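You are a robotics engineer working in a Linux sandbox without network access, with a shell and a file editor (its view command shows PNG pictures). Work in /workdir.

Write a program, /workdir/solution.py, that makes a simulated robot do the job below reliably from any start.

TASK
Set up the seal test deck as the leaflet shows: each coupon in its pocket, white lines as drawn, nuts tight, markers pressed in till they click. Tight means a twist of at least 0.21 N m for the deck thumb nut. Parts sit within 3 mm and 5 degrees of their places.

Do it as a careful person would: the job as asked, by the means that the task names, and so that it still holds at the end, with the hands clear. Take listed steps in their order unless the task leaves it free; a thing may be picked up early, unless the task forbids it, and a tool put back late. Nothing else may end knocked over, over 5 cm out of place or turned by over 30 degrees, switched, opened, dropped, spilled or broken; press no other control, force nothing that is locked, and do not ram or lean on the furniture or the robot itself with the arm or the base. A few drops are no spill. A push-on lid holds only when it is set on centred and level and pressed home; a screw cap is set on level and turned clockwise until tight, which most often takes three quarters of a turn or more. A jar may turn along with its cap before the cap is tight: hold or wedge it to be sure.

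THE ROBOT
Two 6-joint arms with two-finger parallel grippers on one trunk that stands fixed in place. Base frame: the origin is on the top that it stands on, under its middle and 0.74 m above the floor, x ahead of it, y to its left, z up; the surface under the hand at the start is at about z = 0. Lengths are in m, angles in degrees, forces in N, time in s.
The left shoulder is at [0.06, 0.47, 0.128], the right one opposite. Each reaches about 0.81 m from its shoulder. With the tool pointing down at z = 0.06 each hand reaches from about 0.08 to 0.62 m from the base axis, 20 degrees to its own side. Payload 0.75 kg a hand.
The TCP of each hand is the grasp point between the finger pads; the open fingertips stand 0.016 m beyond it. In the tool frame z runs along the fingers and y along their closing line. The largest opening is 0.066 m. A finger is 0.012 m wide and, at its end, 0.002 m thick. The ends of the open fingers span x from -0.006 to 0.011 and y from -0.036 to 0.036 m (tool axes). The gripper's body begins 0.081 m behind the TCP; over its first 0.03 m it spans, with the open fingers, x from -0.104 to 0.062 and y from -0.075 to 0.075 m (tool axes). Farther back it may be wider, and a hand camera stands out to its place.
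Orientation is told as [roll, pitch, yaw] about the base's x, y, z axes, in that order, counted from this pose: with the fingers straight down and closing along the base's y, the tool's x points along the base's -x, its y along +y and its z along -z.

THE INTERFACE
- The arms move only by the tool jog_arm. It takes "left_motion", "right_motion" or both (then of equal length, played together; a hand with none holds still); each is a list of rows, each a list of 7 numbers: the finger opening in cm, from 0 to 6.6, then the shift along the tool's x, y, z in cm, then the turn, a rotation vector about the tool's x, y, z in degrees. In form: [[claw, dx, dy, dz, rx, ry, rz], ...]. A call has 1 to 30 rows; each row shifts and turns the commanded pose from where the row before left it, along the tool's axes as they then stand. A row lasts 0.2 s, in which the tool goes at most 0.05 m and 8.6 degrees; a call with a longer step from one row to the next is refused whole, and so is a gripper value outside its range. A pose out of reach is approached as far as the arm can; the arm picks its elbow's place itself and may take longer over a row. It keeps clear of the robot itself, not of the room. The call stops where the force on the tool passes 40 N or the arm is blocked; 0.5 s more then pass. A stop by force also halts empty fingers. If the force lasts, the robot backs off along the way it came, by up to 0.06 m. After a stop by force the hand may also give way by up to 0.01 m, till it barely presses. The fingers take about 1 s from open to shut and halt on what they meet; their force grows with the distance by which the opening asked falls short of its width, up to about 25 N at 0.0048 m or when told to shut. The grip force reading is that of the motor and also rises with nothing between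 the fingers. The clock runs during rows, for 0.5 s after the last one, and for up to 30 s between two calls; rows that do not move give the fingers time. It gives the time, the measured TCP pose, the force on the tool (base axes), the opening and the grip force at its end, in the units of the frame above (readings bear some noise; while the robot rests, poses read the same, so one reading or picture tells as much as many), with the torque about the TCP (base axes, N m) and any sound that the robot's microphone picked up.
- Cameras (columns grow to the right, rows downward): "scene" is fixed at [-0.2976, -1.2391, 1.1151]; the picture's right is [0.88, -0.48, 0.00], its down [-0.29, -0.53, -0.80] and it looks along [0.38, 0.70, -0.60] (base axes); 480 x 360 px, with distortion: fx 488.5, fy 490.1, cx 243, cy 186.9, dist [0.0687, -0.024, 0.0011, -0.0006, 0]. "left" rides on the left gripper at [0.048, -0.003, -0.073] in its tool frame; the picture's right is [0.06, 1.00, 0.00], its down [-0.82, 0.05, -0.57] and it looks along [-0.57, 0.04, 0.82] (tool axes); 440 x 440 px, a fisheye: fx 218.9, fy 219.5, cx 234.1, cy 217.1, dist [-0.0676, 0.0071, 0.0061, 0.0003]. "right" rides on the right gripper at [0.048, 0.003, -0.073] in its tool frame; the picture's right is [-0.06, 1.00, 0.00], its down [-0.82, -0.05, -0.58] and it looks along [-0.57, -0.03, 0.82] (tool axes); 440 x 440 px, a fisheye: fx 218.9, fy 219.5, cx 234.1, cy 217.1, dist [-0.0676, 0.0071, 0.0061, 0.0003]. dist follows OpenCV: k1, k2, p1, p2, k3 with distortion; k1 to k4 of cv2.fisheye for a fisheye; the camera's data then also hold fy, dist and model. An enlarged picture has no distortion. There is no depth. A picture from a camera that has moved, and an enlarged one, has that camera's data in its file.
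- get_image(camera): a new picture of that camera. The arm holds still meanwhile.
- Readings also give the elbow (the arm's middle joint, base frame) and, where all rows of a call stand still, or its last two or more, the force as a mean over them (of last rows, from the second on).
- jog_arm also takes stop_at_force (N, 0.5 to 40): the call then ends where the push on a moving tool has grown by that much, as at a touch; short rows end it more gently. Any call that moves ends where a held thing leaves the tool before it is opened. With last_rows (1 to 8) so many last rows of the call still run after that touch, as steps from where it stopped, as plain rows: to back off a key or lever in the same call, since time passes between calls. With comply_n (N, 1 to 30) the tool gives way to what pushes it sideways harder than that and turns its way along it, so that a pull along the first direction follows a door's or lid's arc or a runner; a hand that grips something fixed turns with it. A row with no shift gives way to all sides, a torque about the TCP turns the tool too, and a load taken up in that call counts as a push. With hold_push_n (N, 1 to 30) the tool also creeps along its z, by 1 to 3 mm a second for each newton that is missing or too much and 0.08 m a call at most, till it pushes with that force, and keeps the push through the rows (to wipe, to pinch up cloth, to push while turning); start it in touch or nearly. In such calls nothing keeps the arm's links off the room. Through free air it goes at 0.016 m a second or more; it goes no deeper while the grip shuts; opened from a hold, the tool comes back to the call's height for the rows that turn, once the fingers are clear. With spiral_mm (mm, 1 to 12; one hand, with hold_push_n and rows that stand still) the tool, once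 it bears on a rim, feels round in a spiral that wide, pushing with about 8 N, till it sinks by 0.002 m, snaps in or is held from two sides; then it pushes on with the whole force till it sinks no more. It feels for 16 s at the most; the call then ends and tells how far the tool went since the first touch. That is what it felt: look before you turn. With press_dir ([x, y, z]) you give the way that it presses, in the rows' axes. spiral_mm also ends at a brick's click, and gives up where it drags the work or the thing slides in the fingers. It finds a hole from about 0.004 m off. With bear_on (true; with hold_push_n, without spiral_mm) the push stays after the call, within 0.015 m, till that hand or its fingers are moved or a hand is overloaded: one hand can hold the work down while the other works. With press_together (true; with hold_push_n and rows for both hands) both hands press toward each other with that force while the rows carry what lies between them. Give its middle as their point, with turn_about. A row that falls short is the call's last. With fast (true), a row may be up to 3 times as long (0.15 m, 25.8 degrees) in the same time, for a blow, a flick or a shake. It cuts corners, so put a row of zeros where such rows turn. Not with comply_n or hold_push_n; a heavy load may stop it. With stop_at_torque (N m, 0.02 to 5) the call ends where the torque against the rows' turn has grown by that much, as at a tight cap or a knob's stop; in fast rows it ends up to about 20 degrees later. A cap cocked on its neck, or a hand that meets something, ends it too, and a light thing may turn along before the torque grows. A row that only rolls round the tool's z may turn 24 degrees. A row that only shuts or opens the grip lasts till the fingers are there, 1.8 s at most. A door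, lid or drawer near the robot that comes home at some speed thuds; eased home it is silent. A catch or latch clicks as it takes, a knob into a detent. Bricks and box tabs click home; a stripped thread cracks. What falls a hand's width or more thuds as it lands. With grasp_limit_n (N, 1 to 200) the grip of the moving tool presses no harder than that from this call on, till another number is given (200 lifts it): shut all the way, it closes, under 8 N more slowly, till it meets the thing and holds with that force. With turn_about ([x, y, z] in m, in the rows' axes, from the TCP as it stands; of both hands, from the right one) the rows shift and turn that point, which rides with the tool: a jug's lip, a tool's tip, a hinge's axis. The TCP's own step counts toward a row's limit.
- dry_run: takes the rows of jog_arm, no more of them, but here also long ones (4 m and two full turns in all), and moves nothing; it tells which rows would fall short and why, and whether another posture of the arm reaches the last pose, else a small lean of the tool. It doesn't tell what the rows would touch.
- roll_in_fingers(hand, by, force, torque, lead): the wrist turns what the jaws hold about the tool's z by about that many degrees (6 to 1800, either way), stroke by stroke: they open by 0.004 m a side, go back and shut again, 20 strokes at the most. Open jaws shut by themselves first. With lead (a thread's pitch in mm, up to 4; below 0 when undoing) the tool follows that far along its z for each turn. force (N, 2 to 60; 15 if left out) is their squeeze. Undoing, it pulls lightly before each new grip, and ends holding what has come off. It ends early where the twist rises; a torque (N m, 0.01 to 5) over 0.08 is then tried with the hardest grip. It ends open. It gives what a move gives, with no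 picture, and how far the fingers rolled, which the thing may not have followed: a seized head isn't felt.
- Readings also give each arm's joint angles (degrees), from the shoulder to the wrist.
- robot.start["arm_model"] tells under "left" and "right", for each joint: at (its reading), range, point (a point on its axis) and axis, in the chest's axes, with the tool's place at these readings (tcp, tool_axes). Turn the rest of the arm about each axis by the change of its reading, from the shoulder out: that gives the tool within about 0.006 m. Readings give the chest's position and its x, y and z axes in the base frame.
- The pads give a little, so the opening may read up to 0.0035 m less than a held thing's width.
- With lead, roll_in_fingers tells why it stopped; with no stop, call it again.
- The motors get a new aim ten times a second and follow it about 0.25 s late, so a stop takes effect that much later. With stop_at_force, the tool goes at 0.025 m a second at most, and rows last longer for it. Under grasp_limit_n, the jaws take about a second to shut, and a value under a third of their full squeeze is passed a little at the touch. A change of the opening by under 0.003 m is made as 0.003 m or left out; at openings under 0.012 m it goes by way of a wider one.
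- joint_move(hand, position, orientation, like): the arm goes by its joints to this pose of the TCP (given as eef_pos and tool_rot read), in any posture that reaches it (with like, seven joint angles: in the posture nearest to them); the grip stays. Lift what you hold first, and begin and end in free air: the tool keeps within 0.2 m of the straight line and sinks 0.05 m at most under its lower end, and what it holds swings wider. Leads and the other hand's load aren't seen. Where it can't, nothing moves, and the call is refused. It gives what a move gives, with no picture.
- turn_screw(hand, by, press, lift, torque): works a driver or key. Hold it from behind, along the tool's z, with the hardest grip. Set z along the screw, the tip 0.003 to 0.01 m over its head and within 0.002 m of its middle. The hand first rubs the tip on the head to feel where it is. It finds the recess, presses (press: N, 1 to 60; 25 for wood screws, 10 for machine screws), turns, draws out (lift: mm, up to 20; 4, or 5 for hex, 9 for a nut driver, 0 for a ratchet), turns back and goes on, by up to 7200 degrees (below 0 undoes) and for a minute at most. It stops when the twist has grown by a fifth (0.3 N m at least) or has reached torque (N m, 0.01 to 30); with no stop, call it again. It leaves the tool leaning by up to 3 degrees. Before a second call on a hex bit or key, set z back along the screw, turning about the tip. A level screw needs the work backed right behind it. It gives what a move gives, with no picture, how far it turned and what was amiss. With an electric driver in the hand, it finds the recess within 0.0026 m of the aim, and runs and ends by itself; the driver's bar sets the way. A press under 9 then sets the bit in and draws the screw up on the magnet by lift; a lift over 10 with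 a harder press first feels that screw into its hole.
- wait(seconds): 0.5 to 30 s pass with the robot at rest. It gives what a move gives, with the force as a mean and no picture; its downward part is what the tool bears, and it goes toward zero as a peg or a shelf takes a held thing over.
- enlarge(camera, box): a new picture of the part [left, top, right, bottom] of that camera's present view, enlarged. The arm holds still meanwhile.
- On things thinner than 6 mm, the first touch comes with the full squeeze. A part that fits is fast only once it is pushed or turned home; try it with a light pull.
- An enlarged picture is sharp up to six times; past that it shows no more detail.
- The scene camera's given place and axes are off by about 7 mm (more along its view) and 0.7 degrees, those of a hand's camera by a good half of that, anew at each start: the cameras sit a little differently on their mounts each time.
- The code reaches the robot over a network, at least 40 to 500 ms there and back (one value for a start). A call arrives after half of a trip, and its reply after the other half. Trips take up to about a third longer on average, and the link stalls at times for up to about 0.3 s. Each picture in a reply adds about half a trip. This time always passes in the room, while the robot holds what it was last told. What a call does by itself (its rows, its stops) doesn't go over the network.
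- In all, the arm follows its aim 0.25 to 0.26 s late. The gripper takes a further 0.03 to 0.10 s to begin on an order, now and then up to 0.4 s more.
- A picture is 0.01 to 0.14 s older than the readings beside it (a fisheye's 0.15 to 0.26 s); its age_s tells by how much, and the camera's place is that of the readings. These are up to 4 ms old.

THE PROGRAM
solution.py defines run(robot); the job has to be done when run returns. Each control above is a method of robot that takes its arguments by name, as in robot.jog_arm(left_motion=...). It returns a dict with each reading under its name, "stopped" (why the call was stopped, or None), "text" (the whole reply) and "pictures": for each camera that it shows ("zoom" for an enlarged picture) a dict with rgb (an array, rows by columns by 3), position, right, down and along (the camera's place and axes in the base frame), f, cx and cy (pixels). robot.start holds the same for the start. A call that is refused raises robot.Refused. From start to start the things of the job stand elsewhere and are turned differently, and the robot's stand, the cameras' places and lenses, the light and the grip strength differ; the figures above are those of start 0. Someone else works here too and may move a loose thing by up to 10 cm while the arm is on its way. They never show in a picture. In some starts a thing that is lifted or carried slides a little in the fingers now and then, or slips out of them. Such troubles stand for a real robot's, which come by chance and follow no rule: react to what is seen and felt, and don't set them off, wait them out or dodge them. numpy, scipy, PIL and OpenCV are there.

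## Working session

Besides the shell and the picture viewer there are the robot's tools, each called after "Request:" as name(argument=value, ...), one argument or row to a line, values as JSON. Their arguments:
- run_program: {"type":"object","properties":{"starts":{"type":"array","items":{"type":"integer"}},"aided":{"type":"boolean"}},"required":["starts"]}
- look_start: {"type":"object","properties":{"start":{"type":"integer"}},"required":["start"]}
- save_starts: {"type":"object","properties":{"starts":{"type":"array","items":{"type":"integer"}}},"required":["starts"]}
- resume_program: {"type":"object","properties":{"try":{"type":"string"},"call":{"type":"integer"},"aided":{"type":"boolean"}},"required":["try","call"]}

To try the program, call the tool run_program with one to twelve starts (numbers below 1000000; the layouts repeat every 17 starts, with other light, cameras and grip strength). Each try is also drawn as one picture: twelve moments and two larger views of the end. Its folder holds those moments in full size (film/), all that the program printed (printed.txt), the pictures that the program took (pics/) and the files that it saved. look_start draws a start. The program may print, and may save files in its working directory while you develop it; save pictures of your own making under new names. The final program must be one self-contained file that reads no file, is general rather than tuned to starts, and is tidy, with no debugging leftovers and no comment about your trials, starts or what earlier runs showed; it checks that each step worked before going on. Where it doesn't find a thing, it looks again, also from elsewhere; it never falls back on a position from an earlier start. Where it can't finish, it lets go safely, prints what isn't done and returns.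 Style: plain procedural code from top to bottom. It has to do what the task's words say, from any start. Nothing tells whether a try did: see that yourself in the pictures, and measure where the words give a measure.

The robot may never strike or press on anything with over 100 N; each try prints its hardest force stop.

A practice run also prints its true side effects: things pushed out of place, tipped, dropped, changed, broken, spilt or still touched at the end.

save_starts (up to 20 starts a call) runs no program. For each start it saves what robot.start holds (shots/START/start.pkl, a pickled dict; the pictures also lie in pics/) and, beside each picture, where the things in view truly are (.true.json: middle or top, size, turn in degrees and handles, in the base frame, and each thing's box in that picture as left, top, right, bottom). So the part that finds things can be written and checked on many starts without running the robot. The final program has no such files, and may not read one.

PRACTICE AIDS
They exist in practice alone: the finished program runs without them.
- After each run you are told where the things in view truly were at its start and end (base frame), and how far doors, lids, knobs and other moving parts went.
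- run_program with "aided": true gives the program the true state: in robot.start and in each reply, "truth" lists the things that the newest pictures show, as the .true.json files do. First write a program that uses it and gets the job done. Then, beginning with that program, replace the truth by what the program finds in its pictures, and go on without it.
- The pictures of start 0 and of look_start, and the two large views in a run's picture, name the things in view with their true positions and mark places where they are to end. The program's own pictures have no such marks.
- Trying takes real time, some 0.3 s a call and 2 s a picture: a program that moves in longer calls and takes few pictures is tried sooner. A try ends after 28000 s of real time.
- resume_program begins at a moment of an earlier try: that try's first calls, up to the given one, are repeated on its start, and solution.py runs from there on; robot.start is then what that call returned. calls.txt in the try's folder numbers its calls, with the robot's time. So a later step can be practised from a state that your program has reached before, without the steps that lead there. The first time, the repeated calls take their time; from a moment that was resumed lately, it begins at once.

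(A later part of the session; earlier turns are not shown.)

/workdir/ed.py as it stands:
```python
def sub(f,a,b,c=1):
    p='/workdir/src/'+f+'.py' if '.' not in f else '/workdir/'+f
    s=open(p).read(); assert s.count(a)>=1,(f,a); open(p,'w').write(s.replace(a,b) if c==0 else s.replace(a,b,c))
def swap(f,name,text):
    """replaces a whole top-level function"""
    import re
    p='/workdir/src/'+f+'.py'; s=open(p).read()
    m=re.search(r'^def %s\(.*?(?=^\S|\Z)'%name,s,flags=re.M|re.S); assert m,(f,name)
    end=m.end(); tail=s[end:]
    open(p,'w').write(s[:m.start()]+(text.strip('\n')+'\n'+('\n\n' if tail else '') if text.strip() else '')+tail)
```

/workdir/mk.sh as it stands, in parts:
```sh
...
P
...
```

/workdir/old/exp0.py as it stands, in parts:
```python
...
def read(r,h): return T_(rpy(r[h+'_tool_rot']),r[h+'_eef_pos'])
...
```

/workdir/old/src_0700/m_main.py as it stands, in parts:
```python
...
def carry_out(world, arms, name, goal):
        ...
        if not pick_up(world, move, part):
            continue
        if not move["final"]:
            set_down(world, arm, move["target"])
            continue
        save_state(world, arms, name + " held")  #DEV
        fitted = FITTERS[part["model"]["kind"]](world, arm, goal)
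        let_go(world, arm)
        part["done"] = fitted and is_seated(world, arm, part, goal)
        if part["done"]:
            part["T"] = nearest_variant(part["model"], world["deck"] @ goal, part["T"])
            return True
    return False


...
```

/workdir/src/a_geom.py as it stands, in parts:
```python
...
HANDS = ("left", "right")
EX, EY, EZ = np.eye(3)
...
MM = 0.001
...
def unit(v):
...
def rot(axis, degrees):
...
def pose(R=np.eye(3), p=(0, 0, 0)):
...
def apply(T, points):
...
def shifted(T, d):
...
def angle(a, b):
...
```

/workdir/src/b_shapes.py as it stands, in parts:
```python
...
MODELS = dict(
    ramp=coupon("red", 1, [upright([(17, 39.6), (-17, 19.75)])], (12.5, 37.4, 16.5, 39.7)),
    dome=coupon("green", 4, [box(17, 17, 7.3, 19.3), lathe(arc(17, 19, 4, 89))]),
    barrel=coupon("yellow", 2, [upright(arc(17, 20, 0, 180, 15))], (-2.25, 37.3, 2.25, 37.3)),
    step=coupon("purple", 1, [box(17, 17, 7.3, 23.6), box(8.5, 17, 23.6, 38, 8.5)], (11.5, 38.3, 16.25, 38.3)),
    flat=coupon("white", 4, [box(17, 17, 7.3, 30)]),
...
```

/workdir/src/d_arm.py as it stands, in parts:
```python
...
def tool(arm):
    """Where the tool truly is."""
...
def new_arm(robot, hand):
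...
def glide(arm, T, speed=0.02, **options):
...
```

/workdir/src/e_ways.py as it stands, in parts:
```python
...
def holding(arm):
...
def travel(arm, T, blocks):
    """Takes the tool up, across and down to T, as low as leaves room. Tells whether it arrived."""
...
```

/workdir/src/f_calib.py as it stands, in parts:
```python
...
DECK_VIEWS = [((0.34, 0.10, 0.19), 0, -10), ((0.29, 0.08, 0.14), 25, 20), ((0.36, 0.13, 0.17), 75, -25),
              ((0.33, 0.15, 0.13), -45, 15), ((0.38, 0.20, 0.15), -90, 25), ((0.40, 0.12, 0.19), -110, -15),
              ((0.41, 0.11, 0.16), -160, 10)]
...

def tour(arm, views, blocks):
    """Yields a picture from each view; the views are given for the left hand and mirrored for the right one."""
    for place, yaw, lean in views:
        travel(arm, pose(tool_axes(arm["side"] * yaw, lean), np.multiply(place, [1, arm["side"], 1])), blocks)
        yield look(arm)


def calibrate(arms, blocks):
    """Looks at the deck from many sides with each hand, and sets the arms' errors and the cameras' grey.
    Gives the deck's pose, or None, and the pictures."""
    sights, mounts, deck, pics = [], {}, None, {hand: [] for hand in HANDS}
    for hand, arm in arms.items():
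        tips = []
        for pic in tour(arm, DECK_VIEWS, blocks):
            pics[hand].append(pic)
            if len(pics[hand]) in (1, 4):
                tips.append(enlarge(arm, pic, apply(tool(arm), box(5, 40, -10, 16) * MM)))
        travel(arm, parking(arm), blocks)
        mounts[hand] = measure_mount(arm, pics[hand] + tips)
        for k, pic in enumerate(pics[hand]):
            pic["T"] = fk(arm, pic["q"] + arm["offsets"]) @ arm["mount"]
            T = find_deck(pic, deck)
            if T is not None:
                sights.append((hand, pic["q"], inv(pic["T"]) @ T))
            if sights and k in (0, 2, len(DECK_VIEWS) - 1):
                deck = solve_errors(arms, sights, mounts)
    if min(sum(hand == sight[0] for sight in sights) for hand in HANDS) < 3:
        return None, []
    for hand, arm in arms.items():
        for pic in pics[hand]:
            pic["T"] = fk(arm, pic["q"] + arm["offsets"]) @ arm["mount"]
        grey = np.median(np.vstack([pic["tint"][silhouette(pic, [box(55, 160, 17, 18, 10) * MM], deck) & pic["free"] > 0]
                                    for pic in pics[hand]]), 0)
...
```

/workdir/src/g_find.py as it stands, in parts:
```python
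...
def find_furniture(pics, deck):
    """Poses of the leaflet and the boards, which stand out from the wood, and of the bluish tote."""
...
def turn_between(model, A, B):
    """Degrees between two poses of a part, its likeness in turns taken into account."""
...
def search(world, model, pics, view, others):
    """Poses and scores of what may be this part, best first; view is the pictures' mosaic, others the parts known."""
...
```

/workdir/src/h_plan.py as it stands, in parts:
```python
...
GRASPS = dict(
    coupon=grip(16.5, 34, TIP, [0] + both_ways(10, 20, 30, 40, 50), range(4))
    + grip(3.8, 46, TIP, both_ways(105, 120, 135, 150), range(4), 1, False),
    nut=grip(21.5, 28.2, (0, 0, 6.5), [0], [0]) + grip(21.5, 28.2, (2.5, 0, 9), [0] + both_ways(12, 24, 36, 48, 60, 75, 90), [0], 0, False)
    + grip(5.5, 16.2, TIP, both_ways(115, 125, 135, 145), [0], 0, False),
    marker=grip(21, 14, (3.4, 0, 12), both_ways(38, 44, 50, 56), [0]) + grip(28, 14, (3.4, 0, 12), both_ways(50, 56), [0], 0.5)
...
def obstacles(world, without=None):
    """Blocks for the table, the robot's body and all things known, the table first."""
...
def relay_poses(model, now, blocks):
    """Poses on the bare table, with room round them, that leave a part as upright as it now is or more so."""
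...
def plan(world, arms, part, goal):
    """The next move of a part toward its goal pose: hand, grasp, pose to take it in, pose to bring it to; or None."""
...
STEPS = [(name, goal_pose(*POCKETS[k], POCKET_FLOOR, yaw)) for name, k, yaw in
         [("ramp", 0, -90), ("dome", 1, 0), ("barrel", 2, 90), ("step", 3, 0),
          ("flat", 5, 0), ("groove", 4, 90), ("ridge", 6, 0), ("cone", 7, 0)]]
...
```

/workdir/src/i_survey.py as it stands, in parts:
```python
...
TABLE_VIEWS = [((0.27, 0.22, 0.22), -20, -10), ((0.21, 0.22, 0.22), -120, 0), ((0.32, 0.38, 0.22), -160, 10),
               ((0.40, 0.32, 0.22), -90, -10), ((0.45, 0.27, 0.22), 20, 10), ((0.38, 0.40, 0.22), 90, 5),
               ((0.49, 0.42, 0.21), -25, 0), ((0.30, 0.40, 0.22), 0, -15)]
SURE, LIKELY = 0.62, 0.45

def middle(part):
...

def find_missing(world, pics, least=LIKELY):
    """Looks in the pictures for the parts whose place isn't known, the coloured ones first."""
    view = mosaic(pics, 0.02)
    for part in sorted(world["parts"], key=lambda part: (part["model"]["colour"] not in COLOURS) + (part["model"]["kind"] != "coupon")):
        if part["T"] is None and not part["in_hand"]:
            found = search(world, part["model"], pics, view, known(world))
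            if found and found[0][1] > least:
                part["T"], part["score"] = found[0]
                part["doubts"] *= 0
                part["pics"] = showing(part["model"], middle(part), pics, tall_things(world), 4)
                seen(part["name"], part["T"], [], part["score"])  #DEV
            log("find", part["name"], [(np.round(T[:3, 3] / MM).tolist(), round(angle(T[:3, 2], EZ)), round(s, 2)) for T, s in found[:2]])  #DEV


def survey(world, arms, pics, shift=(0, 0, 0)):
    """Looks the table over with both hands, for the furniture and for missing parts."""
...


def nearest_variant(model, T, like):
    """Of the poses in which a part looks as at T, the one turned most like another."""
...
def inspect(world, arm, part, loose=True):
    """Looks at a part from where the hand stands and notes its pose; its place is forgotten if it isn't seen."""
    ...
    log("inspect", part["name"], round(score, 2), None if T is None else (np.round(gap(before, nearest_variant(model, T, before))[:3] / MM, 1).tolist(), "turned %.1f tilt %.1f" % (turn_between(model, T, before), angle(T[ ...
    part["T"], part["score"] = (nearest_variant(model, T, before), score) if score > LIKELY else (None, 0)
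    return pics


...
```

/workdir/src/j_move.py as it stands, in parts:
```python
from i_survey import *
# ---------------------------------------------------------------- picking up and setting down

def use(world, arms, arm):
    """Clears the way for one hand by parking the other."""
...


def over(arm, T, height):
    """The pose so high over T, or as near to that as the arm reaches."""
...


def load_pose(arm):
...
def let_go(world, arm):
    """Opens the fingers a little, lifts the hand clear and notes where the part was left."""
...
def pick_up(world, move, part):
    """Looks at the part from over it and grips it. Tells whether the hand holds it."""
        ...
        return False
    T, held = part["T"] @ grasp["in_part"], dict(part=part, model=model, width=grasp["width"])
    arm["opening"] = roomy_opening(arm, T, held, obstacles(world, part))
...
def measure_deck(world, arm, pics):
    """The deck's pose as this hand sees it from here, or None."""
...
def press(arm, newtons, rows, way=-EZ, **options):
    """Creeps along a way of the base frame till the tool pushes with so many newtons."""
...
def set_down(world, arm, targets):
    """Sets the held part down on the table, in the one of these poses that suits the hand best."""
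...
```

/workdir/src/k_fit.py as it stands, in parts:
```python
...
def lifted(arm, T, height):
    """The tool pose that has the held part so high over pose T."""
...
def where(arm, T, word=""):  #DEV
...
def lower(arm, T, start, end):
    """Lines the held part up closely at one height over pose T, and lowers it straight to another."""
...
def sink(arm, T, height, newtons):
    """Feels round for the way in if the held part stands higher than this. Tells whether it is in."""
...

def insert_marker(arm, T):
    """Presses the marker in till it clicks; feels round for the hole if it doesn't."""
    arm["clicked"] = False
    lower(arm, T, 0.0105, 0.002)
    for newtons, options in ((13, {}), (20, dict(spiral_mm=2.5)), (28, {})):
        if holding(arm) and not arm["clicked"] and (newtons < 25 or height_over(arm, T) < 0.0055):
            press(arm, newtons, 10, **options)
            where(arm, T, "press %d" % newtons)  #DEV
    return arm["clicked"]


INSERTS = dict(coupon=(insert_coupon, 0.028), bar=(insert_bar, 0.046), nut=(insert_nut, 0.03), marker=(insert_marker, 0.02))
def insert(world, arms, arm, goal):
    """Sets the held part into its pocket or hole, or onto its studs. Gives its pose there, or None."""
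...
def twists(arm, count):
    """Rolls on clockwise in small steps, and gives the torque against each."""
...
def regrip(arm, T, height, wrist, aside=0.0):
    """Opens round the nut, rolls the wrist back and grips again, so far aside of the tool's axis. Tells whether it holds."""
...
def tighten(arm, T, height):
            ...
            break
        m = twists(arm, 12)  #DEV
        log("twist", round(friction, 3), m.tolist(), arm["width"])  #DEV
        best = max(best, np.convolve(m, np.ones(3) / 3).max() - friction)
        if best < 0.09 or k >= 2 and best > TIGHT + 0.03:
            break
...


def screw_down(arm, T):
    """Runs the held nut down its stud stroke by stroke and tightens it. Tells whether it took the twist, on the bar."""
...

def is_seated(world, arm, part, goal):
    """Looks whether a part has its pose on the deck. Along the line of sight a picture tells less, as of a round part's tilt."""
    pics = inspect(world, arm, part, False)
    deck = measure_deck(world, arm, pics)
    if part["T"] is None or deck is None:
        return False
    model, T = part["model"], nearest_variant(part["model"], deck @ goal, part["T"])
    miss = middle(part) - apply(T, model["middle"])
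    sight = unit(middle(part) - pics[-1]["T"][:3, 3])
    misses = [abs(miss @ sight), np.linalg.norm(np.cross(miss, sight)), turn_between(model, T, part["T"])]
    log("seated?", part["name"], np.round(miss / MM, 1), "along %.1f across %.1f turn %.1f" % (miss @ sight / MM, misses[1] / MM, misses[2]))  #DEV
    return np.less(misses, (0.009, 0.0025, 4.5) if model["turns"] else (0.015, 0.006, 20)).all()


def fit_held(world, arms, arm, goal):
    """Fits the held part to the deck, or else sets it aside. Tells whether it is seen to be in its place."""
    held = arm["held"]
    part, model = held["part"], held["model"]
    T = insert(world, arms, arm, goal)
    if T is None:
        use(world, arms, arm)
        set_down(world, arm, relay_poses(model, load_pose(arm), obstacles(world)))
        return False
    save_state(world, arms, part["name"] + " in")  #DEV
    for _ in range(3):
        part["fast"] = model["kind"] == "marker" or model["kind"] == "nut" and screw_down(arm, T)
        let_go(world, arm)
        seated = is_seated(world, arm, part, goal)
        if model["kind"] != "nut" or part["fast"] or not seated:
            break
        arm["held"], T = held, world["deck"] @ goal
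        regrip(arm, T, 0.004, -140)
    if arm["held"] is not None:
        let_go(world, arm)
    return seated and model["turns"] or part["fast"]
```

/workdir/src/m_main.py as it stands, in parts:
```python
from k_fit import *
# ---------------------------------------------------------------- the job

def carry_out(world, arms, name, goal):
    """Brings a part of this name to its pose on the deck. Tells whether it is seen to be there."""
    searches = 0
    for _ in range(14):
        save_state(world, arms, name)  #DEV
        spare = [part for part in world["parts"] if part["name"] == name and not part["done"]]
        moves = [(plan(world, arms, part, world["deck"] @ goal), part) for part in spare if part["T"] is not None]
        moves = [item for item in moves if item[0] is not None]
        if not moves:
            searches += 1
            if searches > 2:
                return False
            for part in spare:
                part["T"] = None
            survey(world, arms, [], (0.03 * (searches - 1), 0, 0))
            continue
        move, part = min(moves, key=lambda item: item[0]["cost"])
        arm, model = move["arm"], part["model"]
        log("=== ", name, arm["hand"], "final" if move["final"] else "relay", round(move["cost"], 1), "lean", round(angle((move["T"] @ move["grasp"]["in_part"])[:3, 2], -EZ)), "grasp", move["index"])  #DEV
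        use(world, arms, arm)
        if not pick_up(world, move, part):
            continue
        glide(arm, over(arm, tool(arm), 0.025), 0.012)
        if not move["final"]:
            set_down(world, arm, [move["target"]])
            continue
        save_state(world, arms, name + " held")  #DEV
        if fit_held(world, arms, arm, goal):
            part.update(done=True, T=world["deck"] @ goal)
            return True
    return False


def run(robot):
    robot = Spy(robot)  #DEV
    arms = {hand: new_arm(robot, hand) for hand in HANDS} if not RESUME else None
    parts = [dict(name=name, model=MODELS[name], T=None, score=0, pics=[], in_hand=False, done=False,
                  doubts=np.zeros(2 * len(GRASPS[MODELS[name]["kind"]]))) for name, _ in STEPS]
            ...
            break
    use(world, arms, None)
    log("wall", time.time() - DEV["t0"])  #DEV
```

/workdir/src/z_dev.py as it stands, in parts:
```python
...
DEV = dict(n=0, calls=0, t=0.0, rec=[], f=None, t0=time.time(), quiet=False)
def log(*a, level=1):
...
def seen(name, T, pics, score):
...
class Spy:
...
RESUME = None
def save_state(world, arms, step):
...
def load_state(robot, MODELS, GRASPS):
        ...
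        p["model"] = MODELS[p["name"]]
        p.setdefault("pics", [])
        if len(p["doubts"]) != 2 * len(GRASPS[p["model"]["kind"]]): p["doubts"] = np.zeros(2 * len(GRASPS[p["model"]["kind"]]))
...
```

```bash
cd /workdir && python3 - <<'P'
from ed import *
swap('k_fit','insert_marker','''def insert_marker(arm, T):
    """Sets the marker's pin into the hole and presses, harder and harder, till it clicks."""
    arm["clicked"] = False
    lower(arm, T, 0.0105, 0.001)
    if arm["clicked"] or sink(arm, T, 0.0045, 9):
        for newtons in (12, 16, 20, 24, 28):
            if holding(arm) and not arm["clicked"]:
                press(arm, newtons, 6)
                where(arm, T, "press %d" % newtons)  #DEV
    return arm["clicked"]
''')
sub('k_fit','''        m = twists(arm, 12)  #DEV
        log("twist", round(friction, 3), m.tolist(), arm["width"])  #DEV
        best = max(best, np.convolve(m, np.ones(3) / 3).max() - friction)
''','''        felt = twists(arm, 12)
        log("twist", round(friction, 3), felt.tolist(), arm["width"])  #DEV
        best = max(best, np.convolve(felt, np.ones(3) / 3).max() - friction)
''')
swap('k_fit','is_seated','''def is_seated(world, arm, part, goal):
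    """Looks, twice if need be, whether a part has its pose on the deck.
    Along the line of sight a picture tells less, as it does of a round part's tilt."""
    model, left_at = part["model"], part["T"]
    for again in (False, True):
        if again:
            part["T"] = left_at
            travel(arm, over(arm, pose(rot(EZ, 25), left_at[:3, 3]) @ shifted(tool(arm), -left_at[:3, 3]), 0.02), obstacles(world))
        pics = inspect(world, arm, part, False)
        deck = measure_deck(world, arm, pics)
        if part["T"] is not None and deck is not None:
            T = nearest_variant(model, deck @ goal, part["T"])
            miss, sight = middle(part) - apply(T, model["middle"]), unit(middle(part) - pics[-1]["T"][:3, 3])
            misses = [abs(miss @ sight), np.linalg.norm(np.cross(miss, sight)), turn_between(model, T, part["T"])]
            log("seated?", part["name"], np.round(miss / MM, 1), "along %.1f across %.1f turn %.1f" % (miss @ sight / MM, misses[1] / MM, misses[2]))  #DEV
            if np.less(misses, (0.009, 0.0025, 4.5) if model["turns"] else (0.015, 0.006, 20)).all():
                return True
    return False
''')
swap('k_fit','fit_held','''def fit_held(world, arms, arm, goal):
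    """Fits the held part to the deck, or else sets it aside. Tells whether it is in its place."""
    held = arm["held"]
    part, model = held["part"], held["model"]
    T = insert(world, arms, arm, goal)
    if T is None:
        use(world, arms, arm)
        set_aside(world, arm)
        return False
    save_state(world, arms, part["name"] + " in")  #DEV
    for tries_left in (2, 1, 0):
        part["slack"] = model["kind"] == "nut" and not screw_down(arm, T)
        let_go(world, arm)
        seated = is_seated(world, arm, part, goal)
        if not (seated and part["slack"] and tries_left):
            return seated or part["T"] is None and not model["turns"] and not part["slack"]
        arm["held"] = held
        travel(arm, lifted(arm, T, 0.03), obstacles(world))
        regrip(arm, T, 0.004, -140)
''')
open('src/j_move.py','a').write('''

def set_aside(world, arm):
    set_down(world, arm, relay_poses(arm["held"]["model"], load_pose(arm), obstacles(world)))
''')
swap('i_survey','survey','''def survey(world, arms, views, pics=()):
    """Looks the table over with both hands, for the furniture and for missing parts."""
    pics = list(pics)
    for arm in arms.values():
        use(world, arms, arm)
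        pics += tour(arm, views, obstacles(world))
    use(world, arms, None)
    if world["furniture"] is None:
        world["furniture"] = find_furniture(pics, world["deck"])
    find_missing(world, pics)
''')
sub('i_survey','SURE, LIKELY = 0.62, 0.45','LIKELY = 0.45')
sub('i_survey','def find_missing(world, pics, least=LIKELY):','def find_missing(world, pics):')
sub('i_survey','found[0][1] > least','found[0][1] > LIKELY')
# use() moves to the survey module
s=open('src/j_move.py').read()
i=s.index('def use('); j=s.index('def over(')
u=s[i:j]; open('src/j_move.py','w').write(s[:i]+s[j:])
sub('i_survey','def survey(',u+'def survey(')
sub('f_calib','def tour(','''def varied(views, attempt):
    """The views, from a little elsewhere at each new attempt."""
    return [(np.add(place, (0.03 * attempt, 0, 0.01 * attempt)), yaw + 15 * attempt, lean) for place, yaw, lean in views]


def tour(''')
sub('f_calib','def calibrate(arms, blocks):','def calibrate(arms, views, blocks):')
sub('f_calib','''        tips = []
        for pic in tour(arm, DECK_VIEWS, blocks):''','''        arm.update(offsets=np.zeros(6), mount=arm["given_mount"])
        tips = []
        for pic in tour(arm, views, blocks):''')
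sub('f_calib','len(DECK_VIEWS) - 1','len(views) - 1')
open('src/m_main.py','w').write('''from k_fit import *
# ---------------------------------------------------------------- the job

def carry_out(world, arms, name, goal):
    """Brings a part of this name to its pose on the deck. Tells whether it is there."""
    searches = 0
    for _ in range(20):
        save_state(world, arms, name)  #DEV
        spare = [part for part in world["parts"] if part["name"] == name and not part["done"]]
        moves = [(plan(world, arms, part, world["deck"] @ goal), part) for part in spare if part["T"] is not None]
        moves = [item for item in moves if item[0] is not None]
        if not moves:
            if searches == 4:
                break
            for part in spare:
                part["T"] = None
            survey(world, arms, varied(TABLE_VIEWS + DECK_VIEWS[::3], searches % 3))
            searches += 1
            continue
        move, part = min(moves, key=lambda item: item[0]["cost"])
        arm = move["arm"]
        log("=== ", name, arm["hand"], "final" if move["final"] else "relay", round(move["cost"], 1), "lean", round(angle((move["T"] @ move["grasp"]["in_part"])[:3, 2], -EZ)), "grasp", move["index"])  #DEV
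        use(world, arms, arm)
        if not pick_up(world, move, part):
            continue
        glide(arm, over(arm, tool(arm), 0.025), 0.012)
        if not move["final"]:
            set_down(world, arm, [move["target"]])
            continue
        save_state(world, arms, name + " held")  #DEV
        if fit_held(world, arms, arm, goal):
            part.update(done=True, T=world["deck"] @ goal)
            return True
    return False


def set_up_deck(world, arms):
    """Finds everything and goes through the leaflet's steps, as far as they succeed."""
    use(world, arms, None)
    for attempt in range(3):
        if world["deck"] is None:
            world["deck"], pics = calibrate(arms, varied(DECK_VIEWS, attempt), obstacles(world))
    if world["deck"] is None:
        return print("The deck was not found.")
    if world["furniture"] is None:  #DEV
        survey(world, arms, TABLE_VIEWS, pics)  #DEDENT
    for name, goal in STEPS[sum(part["done"] for part in world["parts"]):]:  #DEV
    #FINAL for name, goal in STEPS:
        if not carry_out(world, arms, name, goal):
            break


def run(robot):
    robot = Spy(robot)  #DEV
    parts = [dict(name=name, model=MODELS[name], T=None, pics=[], in_hand=False, done=False, slack=False,
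                  doubts=np.zeros(2 * len(GRASPS[MODELS[name]["kind"]]))) for name, _ in STEPS]
    world = dict(deck=None, furniture=None, parts=parts)
    if RESUME:  #DEV
        world, arms = load_state(robot, MODELS, GRASPS)  #DEV
    else:  #DEV
        arms = {hand: new_arm(robot, hand) for hand in HANDS}  #DEDENT
    try:
        set_up_deck(world, arms)
    except robot.Refused as refusal:
        print("The robot refused a call:", refusal)
    for arm in arms.values():
        if arm["held"] is not None:
            set_aside(world, arm)
    use(world, arms, None)
    for part in world["parts"]:
        if not part["done"] or part["slack"]:
            print("Not done: the", part["name"], "is not", "tight." if part["done"] else "in its place.")
    log("wall", time.time() - DEV["t0"])  #DEV
''')
sub('m_main','''    use(world, arms, None)
    for attempt''','''    if world["deck"] is None:  #DEV
        use(world, arms, None)  #DEDENT
    for attempt''')
sub('i_survey','''part["T"], part["score"] = found[0]''','''part["T"] = found[0][0]''')
sub('i_survey','''seen(part["name"], part["T"], [], part["score"])  #DEV''','''seen(part["name"], part["T"], [], found[0][1])  #DEV''')
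sub('i_survey','''part["T"], part["score"] = (nearest_variant(model, T, before), score) if score > LIKELY else (None, 0)''','''part["T"] = nearest_variant(model, T, before) if score > LIKELY else None''')
sub('z_dev','''        p.setdefault("pics", [])''','''        p.setdefault("pics", []); p.setdefault("slack", False)''')
P
cat build.py; grep -n '"score"\|"fast"\|pick=\|\["pick"\]' src/[a-m]_*.py | cut -c1-160
```

```text
import sys,re
final='--final' in sys.argv
args=[a for a in sys.argv[1:] if a!='--final']
out=[]
for f in args[1:]:
    if final and f=='z_dev': continue
    t=open('/workdir/src/'+f+'.py').read()
    t=re.sub(r'^from [a-z]_\w+ import \*\n','',t,flags=re.M)
    if final: t=re.sub(r'^.*#DEV\n','',t,flags=re.M)
    out.append(t.strip('\n')+'\n')
open('/workdir/'+args[0],'w').write('\n\n'.join(out))
src/h_plan.py:118:                target=goal if final else relays[np.argmin(onward[:, k])], cost=total[k], pick=pick[k])
```

```bash
cd /workdir && python3 - <<'P'
from ed import *
sub('build.py','''    if final: t=re.sub(r'^.*#DEV\\n','',t,flags=re.M)
''','''    if final:
        t=re.sub(r'^.*#DEV\\n','',t,flags=re.M)
        t=re.sub(r'^    (.*?)  #DEDENT$',r'\\1',t,flags=re.M)
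        t=re.sub(r'#FINAL ','',t)
''')
sub('k_fit','''part["slack"] = model["kind"] == "nut" and not screw_down(arm, T)''','''part["tight"] = model["kind"] != "nut" or screw_down(arm, T)''')
sub('k_fit','''        if not (seated and part["slack"] and tries_left):
            return seated or part["T"] is None and not model["turns"] and not part["slack"]
''','''        if part["tight"] or not seated or not tries_left:
            return seated or part["tight"] and part["T"] is None and not model["turns"]
''')
sub('m_main','slack=False','tight=False')
sub('m_main','if not part["done"] or part["slack"]:','if not (part["done"] and part["tight"]):')
sub('z_dev','p.setdefault("slack", False)','p.setdefault("tight", p["done"])')
sub('j_move','''relay_poses(arm["held"]["model"], load_pose(arm), obstacles(world)))''','''relay_poses(arm["held"]["model"], load_pose(arm), obstacles(world)) or [arm["held"]["origin"]])''')
sub('j_move','''dict(part=part, model=model, width=grasp["width"])''','''dict(part=part, model=model, width=grasp["width"], origin=part["T"])''')
P
./mk.sh && python3 build.py --final /tmp/fin.py a_geom z_dev b_shapes c_vision d_arm e_ways f_calib g_find h_plan i_survey j_move k_fit m_main && python3 -m pyflakes /tmp/fin.py 2>&1 | head; tail -45 /tmp/fin.py; export OMP_NUM_THREADS=1 OPENBLAS_NUM_THREADS=1; timeout 400 python3 t3.py 26 30 17 23 | cut -c1-330
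```

```text
23 ramp:L13 dome:R0 barr:L29 step:R0 flat:L5 groo:R9 ridg:R0 cone:L18 bar:R1 nut:L3 nut:L11R0 mark:L38(2.8/4.7) mark:L12(1.8/10.0)R36 17s
17 ramp:L13 dome:R7 barr:L19 step:R0 flat:L0 groo:R19 ridg:R0 cone:L20 bar:R1 nut:L1 nut:L55(1.5/11.8)R42R0 mark:L33(4.1/5.9) mark:L14(1.3/9.3)R42 26s
26 ramp:L0 dome:R8 barr:L19 step:R0 flat:L0 groo:R19 ridg:R50(3.5/7.3) cone:L19 bar:R1 nut:L0 nut:L5(1.7/10.2)L42R0 mark:L54(7.6/9.1) mark:L13(2.5/10.5)R36 28s
30 ramp:L0 dome:R8 barr:L19 step:R0 flat:L0 groo:R16 ridg:R8 cone:L19 bar:R11 nut:L0 nut:L21(0.5/8.7)L54R0 mark:L33(3.6/5.4) mark:L12(2.2/10.2)R42 25sTraceback (most recent call last):
  File "/workdir/build.py", line 14, in <module>
    open('/workdir/'+args[0],'w').write('\n\n'.join(out))
    ~~~~^^^^^^^^^^^^^^^^^^^^^^^^^
FileNotFoundError: [Errno 2] No such file or directory: '/workdir//tmp/fin.py'
tail: cannot open '/tmp/fin.py' for reading: No such file or directory
```

```bash
cd /workdir && python3 build.py --final fin.py a_geom z_dev b_shapes c_vision d_arm e_ways f_calib g_find h_plan i_survey j_move k_fit m_main && python3 -c "import fin" && wc fin.py && grep -c "RESUME = None" solution.py
```

```text
 1739 11653 85458 fin.py
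1
```

Request:
run_program(
  starts=[38,39,40,41],
)

```text
start 38: the program ran to its end; ended at 1153 s after 700 calls; force stops 0; side effects: none; picture: runs/021_start38/film.png
truly, at the start (base frame, m): deck plate middle [0.391, -0.006, 0.021], turned -89.0 degrees; ramp coupon middle [0.21, 0.196, 0.024], turned 151.0 degrees; dome coupon middle [0.38, -0.334, 0.026], turned -90.0 degrees; barrel coupon middle [0.36, 0.289, 0.027], turned -90.0 degrees; step coupon middle [0.307, -0.358, 0.027], turned 180.0 degrees; groove coupon middle [0.201, -0.237, 0.018], turned 13.0 degrees; flat coupon middle [0.244, 0.281, 0.023], turned -14.0 degrees; ridge coupon middle [0.409, -0.217, 0.027], turned -175.0 degrees; cone coupon middle [0.525, 0.248, 0.023], turned -79.0 degrees; clamp bar middle [0.37, -0.409, 0.043], turned 0.0 degrees; deck thumb nut middle [0.351, 0.428, 0.014], turned 97.0 degrees; tracking marker middle [0.419, 0.35, 0.016], turned 5.0 degrees; deck thumb nut middle [0.54, 0.359, 0.014], turned 45.0 degrees; tracking marker middle [0.319, 0.353, 0.016], turned -18.0 degrees; coupon board middle [0.37, 0.299, 0.011], turned -90.0 degrees; red hose plug middle [0.354, 0.492, 0.015], turned -180.0 degrees
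truly, at the end (base frame, m): deck plate middle [0.39, -0.006, 0.021], turned -90.0 degrees; ramp coupon middle [0.423, 0.081, 0.032], turned -90.0 degrees; dome coupon middle [0.423, 0.023, 0.03], turned -90.0 degrees; barrel coupon middle [0.425, -0.036, 0.031], turned -90.0 degrees; step coupon middle [0.425, -0.093, 0.031], turned 0.0 degrees; groove coupon middle [0.355, 0.08, 0.03], turned -90.0 degrees; flat coupon middle [0.355, 0.023, 0.027], turned -90.0 degrees; ridge coupon middle [0.356, -0.035, 0.031], turned 1.0 degrees; cone coupon middle [0.357, -0.094, 0.031], turned -90.0 degrees; clamp bar middle [0.389, -0.007, 0.047], turned 90.0 degrees; deck thumb nut middle [0.391, -0.148, 0.043], turned 101.0 degrees; tracking marker middle [0.443, 0.136, 0.042], turned 82.0 degrees; deck thumb nut middle [0.389, 0.136, 0.043], turned 76.0 degrees; tracking marker middle [0.337, -0.149, 0.042], turned 142.0 degrees; yellow hose plug middle [0.244, 0.492, 0.015], turned -179.0 degrees; teal t-shirt middle [0.353, -0.587, 0.036], its own corners (two of the hem, then the upper outer ends) [[0.357, -0.667, 0.005], [0.349, -0.594, 0.005], [0.451, -0.538, 0.005], [0.276, -0.642, 0.005]], the middle of its top edge [0.376, -0.503, 0.009], 20% lying open

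start 39: the program ran to its end; ended at 1179 s after 715 calls; force stops 0; side effects: none; picture: runs/021_start39/film.png
truly, at the start (base frame, m): deck plate middle [0.399, -0.011, 0.021], turned -85.0 degrees; ramp coupon middle [0.619, 0.323, 0.02], turned 128.0 degrees; dome coupon middle [0.365, -0.343, 0.026], turned -86.0 degrees; barrel coupon middle [0.36, 0.289, 0.027], turned -90.0 degrees; step coupon middle [0.248, -0.284, 0.027], turned -30.0 degrees; groove coupon middle [0.44, -0.353, 0.026], turned 172.0 degrees; flat coupon middle [0.259, 0.431, 0.021], turned 108.0 degrees; ridge coupon middle [0.439, -0.235, 0.027], turned 28.0 degrees; cone coupon middle [0.484, 0.246, 0.027], turned 155.0 degrees; clamp bar middle [0.361, -0.418, 0.043], turned 4.0 degrees; deck thumb nut middle [0.11, 0.304, 0.014], turned -104.0 degrees; tracking marker middle [0.225, 0.192, 0.012], turned 140.0 degrees; deck thumb nut middle [0.206, 0.28, 0.014], turned -39.0 degrees; tracking marker middle [0.347, 0.438, 0.008], turned -119.0 degrees; deck leaflet middle [0.605, -0.012, 0.133], turned -90.0 degrees; coupon board middle [0.37, 0.299, 0.011], turned -90.0 degrees
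truly, at the end (base frame, m): deck plate middle [0.398, -0.011, 0.021], turned -85.0 degrees; ramp coupon middle [0.424, 0.079, 0.032], turned -85.0 degrees; dome coupon middle [0.429, 0.022, 0.03], turned 95.0 degrees; barrel coupon middle [0.435, -0.037, 0.031], turned -85.0 degrees; step coupon middle [0.439, -0.094, 0.031], turned 5.0 degrees; groove coupon middle [0.356, 0.072, 0.03], turned 95.0 degrees; flat coupon middle [0.362, 0.015, 0.027], turned 96.0 degrees; ridge coupon middle [0.367, -0.043, 0.031], turned -175.0 degrees; cone coupon middle [0.372, -0.101, 0.031], turned -175.0 degrees; clamp bar middle [0.398, -0.01, 0.047], turned -85.0 degrees; deck thumb nut middle [0.411, -0.152, 0.043], turned -46.0 degrees; tracking marker middle [0.439, 0.136, 0.042], turned 86.0 degrees; deck thumb nut middle [0.385, 0.131, 0.043], turned -131.0 degrees; tracking marker middle [0.357, -0.157, 0.042], turned -100.0 degrees; teal t-shirt middle [0.353, -0.587, 0.036], its own corners (two of the hem, then the upper outer ends) [[0.358, -0.666, 0.005], [0.349, -0.594, 0.005], [0.451, -0.538, 0.005], [0.276, -0.642, 0.005]], the middle of its top edge [0.376, -0.503, 0.009], 20% lying open; yellow hose middle [0.262, 0.583, 0.011]

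start 40: the program ran to its end; ended at 1541 s after 815 calls; force stops 1, the hardest at 40 N; side effects: none; picture: runs/021_start40/film.png
truly, at the start (base frame, m): deck plate middle [0.385, -0.06, 0.021], turned -92.0 degrees; ramp coupon middle [0.216, 0.311, 0.024], turned 5.0 degrees; dome coupon middle [0.38, -0.384, 0.026], turned -90.0 degrees; barrel coupon middle [0.36, 0.239, 0.027], turned -90.0 degrees; step coupon middle [0.429, -0.278, 0.027], turned 140.0 degrees; groove coupon middle [0.469, -0.393, 0.026], turned 66.0 degrees; flat coupon middle [0.306, 0.378, 0.021], turned 59.0 degrees; ridge coupon middle [0.252, -0.379, 0.027], turned 68.0 degrees; cone coupon middle [0.523, 0.349, 0.023], turned -83.0 degrees; clamp bar middle [0.37, -0.459, 0.043], turned 0.0 degrees; deck thumb nut middle [0.243, 0.233, 0.022], turned 84.0 degrees; tracking marker middle [0.395, 0.18, 0.016], turned -26.0 degrees; deck thumb nut middle [0.187, 0.118, 0.014], turned -46.0 degrees; tracking marker middle [0.531, 0.228, 0.008], turned -17.0 degrees; coupon board middle [0.37, 0.249, 0.011], turned -90.0 degrees; deck leaflet middle [0.62, -0.075, 0.133], turned -90.0 degrees
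truly, at the end (base frame, m): deck plate middle [0.384, -0.06, 0.021], turned -92.0 degrees; ramp coupon middle [0.42, 0.026, 0.032], turned -92.0 degrees; dome coupon middle [0.419, -0.032, 0.03], turned -92.0 degrees; barrel coupon middle [0.416, -0.09, 0.031], turned -92.0 degrees; step coupon middle [0.415, -0.148, 0.031], turned -2.0 degrees; groove coupon middle [0.352, 0.028, 0.03], turned 88.0 degrees; flat coupon middle [0.351, -0.03, 0.027], turned -93.0 degrees; ridge coupon middle [0.348, -0.088, 0.031], turned 178.0 degrees; cone coupon middle [0.347, -0.145, 0.031], turned -92.0 degrees; clamp bar middle [0.383, -0.059, 0.047], turned -92.0 degrees; deck thumb nut middle [0.389, 0.082, 0.043], turned -38.0 degrees; tracking marker middle [0.443, 0.08, 0.042], turned 80.0 degrees; deck thumb nut middle [0.378, -0.202, 0.043], turned -135.0 degrees; tracking marker middle [0.324, -0.2, 0.042], turned 137.0 degrees; red hose plug middle [0.316, 0.442, 0.015], turned 0.0 degrees; yellow hose plug middle [0.282, 0.442, 0.015], turned -178.0 degrees

start 41: the program ran to its end; ended at 1158 s after 709 calls; force stops 0; side effects: none; picture: runs/021_start41/film.png
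truly, at the start (base frame, m): deck plate middle [0.39, 0.038, 0.021], turned -90.0 degrees; ramp coupon middle [0.483, 0.423, 0.028], turned -23.0 degrees; dome coupon middle [0.38, -0.284, 0.026], turned -90.0 degrees; barrel coupon middle [0.36, 0.339, 0.027], turned -90.0 degrees; step coupon middle [0.196, -0.188, 0.019], turned -50.0 degrees; groove coupon middle [0.334, -0.213, 0.026], turned -47.0 degrees; flat coupon middle [0.466, 0.347, 0.023], turned 111.0 degrees; ridge coupon middle [0.457, -0.175, 0.027], turned -58.0 degrees; cone coupon middle [0.27, 0.185, 0.019], turned 3.0 degrees; clamp bar middle [0.4, -0.366, 0.043], turned 168.0 degrees; deck thumb nut middle [0.323, 0.235, 0.022], turned -94.0 degrees; tracking marker middle [0.433, 0.492, 0.008], turned 106.0 degrees; deck thumb nut middle [0.162, 0.223, 0.014], turned -158.0 degrees; tracking marker middle [0.405, 0.236, 0.015], turned -134.0 degrees; coupon board middle [0.37, 0.349, 0.011], turned -90.0 degrees; deck leaflet middle [0.615, 0.029, 0.133], turned -89.0 degrees
truly, at the end (base frame, m): deck plate middle [0.389, 0.038, 0.021], turned -90.0 degrees; ramp coupon middle [0.423, 0.125, 0.032], turned -90.0 degrees; dome coupon middle [0.424, 0.067, 0.03], turned -180.0 degrees; barrel coupon middle [0.424, 0.009, 0.031], turned -90.0 degrees; step coupon middle [0.423, -0.049, 0.031], turned 0.0 degrees; groove coupon middle [0.356, 0.126, 0.03], turned 90.0 degrees; flat coupon middle [0.356, 0.067, 0.027], turned -90.0 degrees; ridge coupon middle [0.355, 0.01, 0.031], turned 0.0 degrees; cone coupon middle [0.355, -0.049, 0.031], turned -180.0 degrees; clamp bar middle [0.389, 0.039, 0.047], turned 90.0 degrees; deck thumb nut middle [0.39, -0.104, 0.043], turned -7.0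 degrees; tracking marker middle [0.443, 0.18, 0.042], turned 80.0 degrees; deck thumb nut middle [0.389, 0.18, 0.043], turned 76.0 degrees; tracking marker middle [0.336, -0.104, 0.042], turned 161.0 degrees; teal t-shirt middle [0.353, -0.537, 0.036], its own corners (two of the hem, then the upper outer ends) [[0.357, -0.617, 0.005], [0.349, -0.544, 0.005], [0.451, -0.488, 0.005], [0.276, -0.592, 0.005]], the middle of its top edge [0.376, -0.453, 0.009], 20% lying open; red hose plug middle [0.316, 0.542, 0.015], turned 0.0 degrees
```

```bash
cd /workdir && ls runs/021_start38 && cat runs/021_start38/printed.txt | head; cat > sm.py <<'P'
import sys,re,glob
for run in sys.argv[1:]:
  for d in sorted(glob.glob('/workdir/runs/'+run+'*')):
    L=open(d+'/log.txt').read().replace('np.float64','').split('\n'); o=[]; tw=[]
    for l in L:
        c=re.match(r'\[(\d+) ',l); c=c.group(1) if c else ''
        b=l.split('] ',1)[-1].strip()
        if b.startswith('==='): w=b.split(); o.append('\n' [:0]+'| %s:%s%s%s'%(w[1][:4],w[2][0].upper(),'' if w[3]=='final' else '>',w[6]))
        elif b.startswith('seated?'): m=re.search(r'along (\S+) across (\S+) turn (\S+)',b); o.append('(%s %s %s)'%m.groups())
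        elif b.startswith('at spiral'): o.append('spiral@'+c)
        elif b.startswith('at press'): o.append('p'+b.split()[2])
        elif b.startswith('line up'): o.append('u')
        elif b.startswith('twist'):
            f=float(b.split()[1]); v=eval(b[b.index('['):b.index(']')+1]); import numpy as np
            o.append('t%.2f'%(np.convolve(v,np.ones(3)/3).max()-f))
        elif b.startswith('at rolled'): o.append('r'+b.split()[2])
        elif b.startswith('find') and int(c)>120: o.append('FIND@'+c)
        elif b.startswith(('LOST','no way','stop','deck moved')): o.append(b[:40].upper()+'@'+c)
        elif 'heard' in b: o.append('*'+re.search(r"heard: ([^']*)",b).group(1)+'*')
        elif 'passed its limit' in b: o.append('FORCE@'+c)
        elif b.startswith('hold'):
            m=re.match(r'hold (\S+) \[([^]]*)\] \[([^]]*)\]',b); s=float(m.group(1)); dd=max(abs(float(x)) for x in m.group(2).split()); a=max(abs(float(x)) for x in m.group(3).split())
            if s<0.45 or dd>3.5 or a>5: o.append('HOLD%.2f/%.0f/%.0f@%s'%(s,dd,a,c))
        elif b.startswith('inspect'):
            s=float(b.split()[2]); m=re.search(r'\(\[([^]]*)\]',b); dd=max(abs(float(x)) for x in m.group(1).split(',')) if m else -1
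            if s<0.6 or dd>10: o.append('INSP%.2f/%.0f@%s'%(s,dd,c))
        elif b.startswith('deck') and float(b.split()[1])<0.42: o.append('deck'+b.split()[1])
        elif b.startswith('wall'): o.append(b[:9])
    print(d.split('/')[-1],' '.join(o).replace(' u ',' ').replace('| ','|'),open(d+'/printed.txt').read()[:400].strip())
P
python3 sm.py 021
```

```text
calls.txt
film
film.png
log.txt
pics
printed.txt
rec.pkl
solution.py
021_start38 |ramp:L11 NO WAY@71 |ramp:L11 (-2.8 0.2 1.2) |dome:R21 INSP0.54/58@97 |dome:R18 INSP1.00/30@101 |dome:R20 spiral@123 (-1.9 0.7 2.8) |barr:L20 spiral@143 (-3.5 0.9 0.7) |step:R1 (1.0 0.5 1.6) |flat:L1 spiral@190 (0.6 1.0 5.3) (1.4 0.4 0.5) |groo:R22 (-2.4 0.8 1.2) |ridg:R1 (-1.2 0.2 1.9) |cone:L21 HOLD0.70/4/0@257 spiral@265 (1.2 0.7 0.3) |bar:R10 spiral@300 HOLD0.48/4/10@305 spiral@318 (0.8 0.7 0.7) |nut:L0 spiral@351 r96 r279 r279 r279 r279 r279 r279 r278 r138 t0.35 t0.34 t0.33 INSP0.58/1@452 (-0.3 0.3 0.6) |nut:L>6 |nut:R1 spiral@501 r191 r278 r278 r278 r278 r278 r279 r278 r37 t0.31 t0.31 t0.34 (-1.2 0.3 4.9) |mark:L31 spiral@637 p12 p16 *snap* p20 (1.7 1.5 2.9) |mark:L>11 |mark:R37 HOLD0.44/0/0@687 p12 *snap* p16 (-2.8 0.3 0.9) wall 1405 
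021_start39 |ramp:L11 HOLD0.78/4/1@90 spiral@99 (1.4 0.3 0.4) |dome:R17 spiral@123 (-2.4 0.8 3.8) |barr:L19 spiral@146 (-6.0 0.7 0.6) |step:R1 (0.0 0.6 0.9) |flat:L12 spiral@194 u spiral@210 (0.7 1.0 4.6) (0.5 0.3 1.1) |groo:R20 spiral@244 (-4.7 0.2 4.1) |ridg:R1 NO WAY@250 |ridg:R1 spiral@268 (-0.1 0.6 0.3) |cone:L28 spiral@296 (-1.7 1.3 3.0) |bar:R11 spiral@329 (1.2 0.5 0.2) |nut:L6 spiral@356 r100 r280 r278 r279 r279 r279 r279 r278 r136 t0.15 t0.20 t0.21 t0.28 INSP0.36/176@476 INSP0.55/4@479 (-3.8 0.2 11.0) |nut:L>9 |nut:R0 r194 r279 r279 r279 r279 r279 r278 r278 r30 t0.24 t0.25 t0.25 (-1.0 0.5 3.0) |mark:L25 NO WAY@627 |mark:L31 NO WAY@628 |mark:L37 NO WAY@629 |mark:L19 p12 *snap* p16 (1.2 1.2 2.3) |mark:L>7 |mark:R36 HOLD0.44/1/1@700 spiral@706 p12 *snap* p16 (-2.4 0.5 1.7) wall 1418 
021_start40 |ramp:L10 spiral@87 (-4.1 0.6 2.1) |dome:R2 (-6.1 1.4 2.8) |barr:L30 spiral@137 (-3.2 0.3 1.2) |step:R1 spiral@169 spiral@182 (-4.2 0.9 3.4) |flat:L5 spiral@208 (1.1 0.3 0.5) |groo:R10 spiral@235 (1.1 0.7 1.3) |ridg:R0 (-0.3 0.5 0.2) |cone:L>4 HOLD0.66/1/16@276 |cone:R1 spiral@309 (-1.1 0.4 1.8) FIND@361 FIND@407 |bar:R2 (-3.0 1.2 1.1) |nut:L1 spiral@457 r95 r281 r278 r279 r279 r279 r278 r278 r129 t0.32 t0.29 t0.35 INSP0.55/6@566 (4.2 2.1 12.6) |nut:L>9 |nut:R0 r188 r279 r278 r278 r279 r279 r279 r279 r34 t0.37 t0.37 t0.38 (-1.2 0.3 3.9) |mark:L30 p12 p16 p20 *snap* p24 FORCE@755 (0.9 1.2 1.9) |mark:L>7 |mark:R36 p12 *snap* p16 INSP0.48/1@813 (-2.4 0.3 1.0) wall 1718 
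021_start41 |ramp:L1 INSP1.12/28@74 |ramp:L0 (-0.4 0.5 0.7) |dome:R29 spiral@120 (-1.0 0.6 2.2) |barr:L9 HOLD0.65/12/3@138 (-4.1 0.7 0.6) |step:R1 spiral@169 (0.0 0.6 0.4) |flat:L1 HOLD0.63/4/3@194 (1.3 0.6 1.0) |groo:R30 (-6.0 0.2 3.5) |ridg:R0 (-1.9 0.3 1.2) |cone:L9 spiral@274 (-1.3 0.9 4.1) |bar:R20 (-1.1 0.5 0.5) |nut:L2 r90 r279 r279 r278 r279 r278 r279 r279 r140 t0.24 t0.31 t0.27 INSP0.35/47@444 (0.3 0.6 3.1) |nut:L>10 |nut:R0 spiral@496 r181 r277 r278 r278 r279 r278 r279 r279 r43 t0.24 t0.27 t0.26 (-0.7 0.1 2.0) |mark:L33 spiral@646 p12 *snap* p16 (-3.2 0.8 1.5) |mark:L>17 |mark:R36 p12 *snap* p16 INSP0.55/1@706 (-0.4 0.4 0.8) wall 1363 
```

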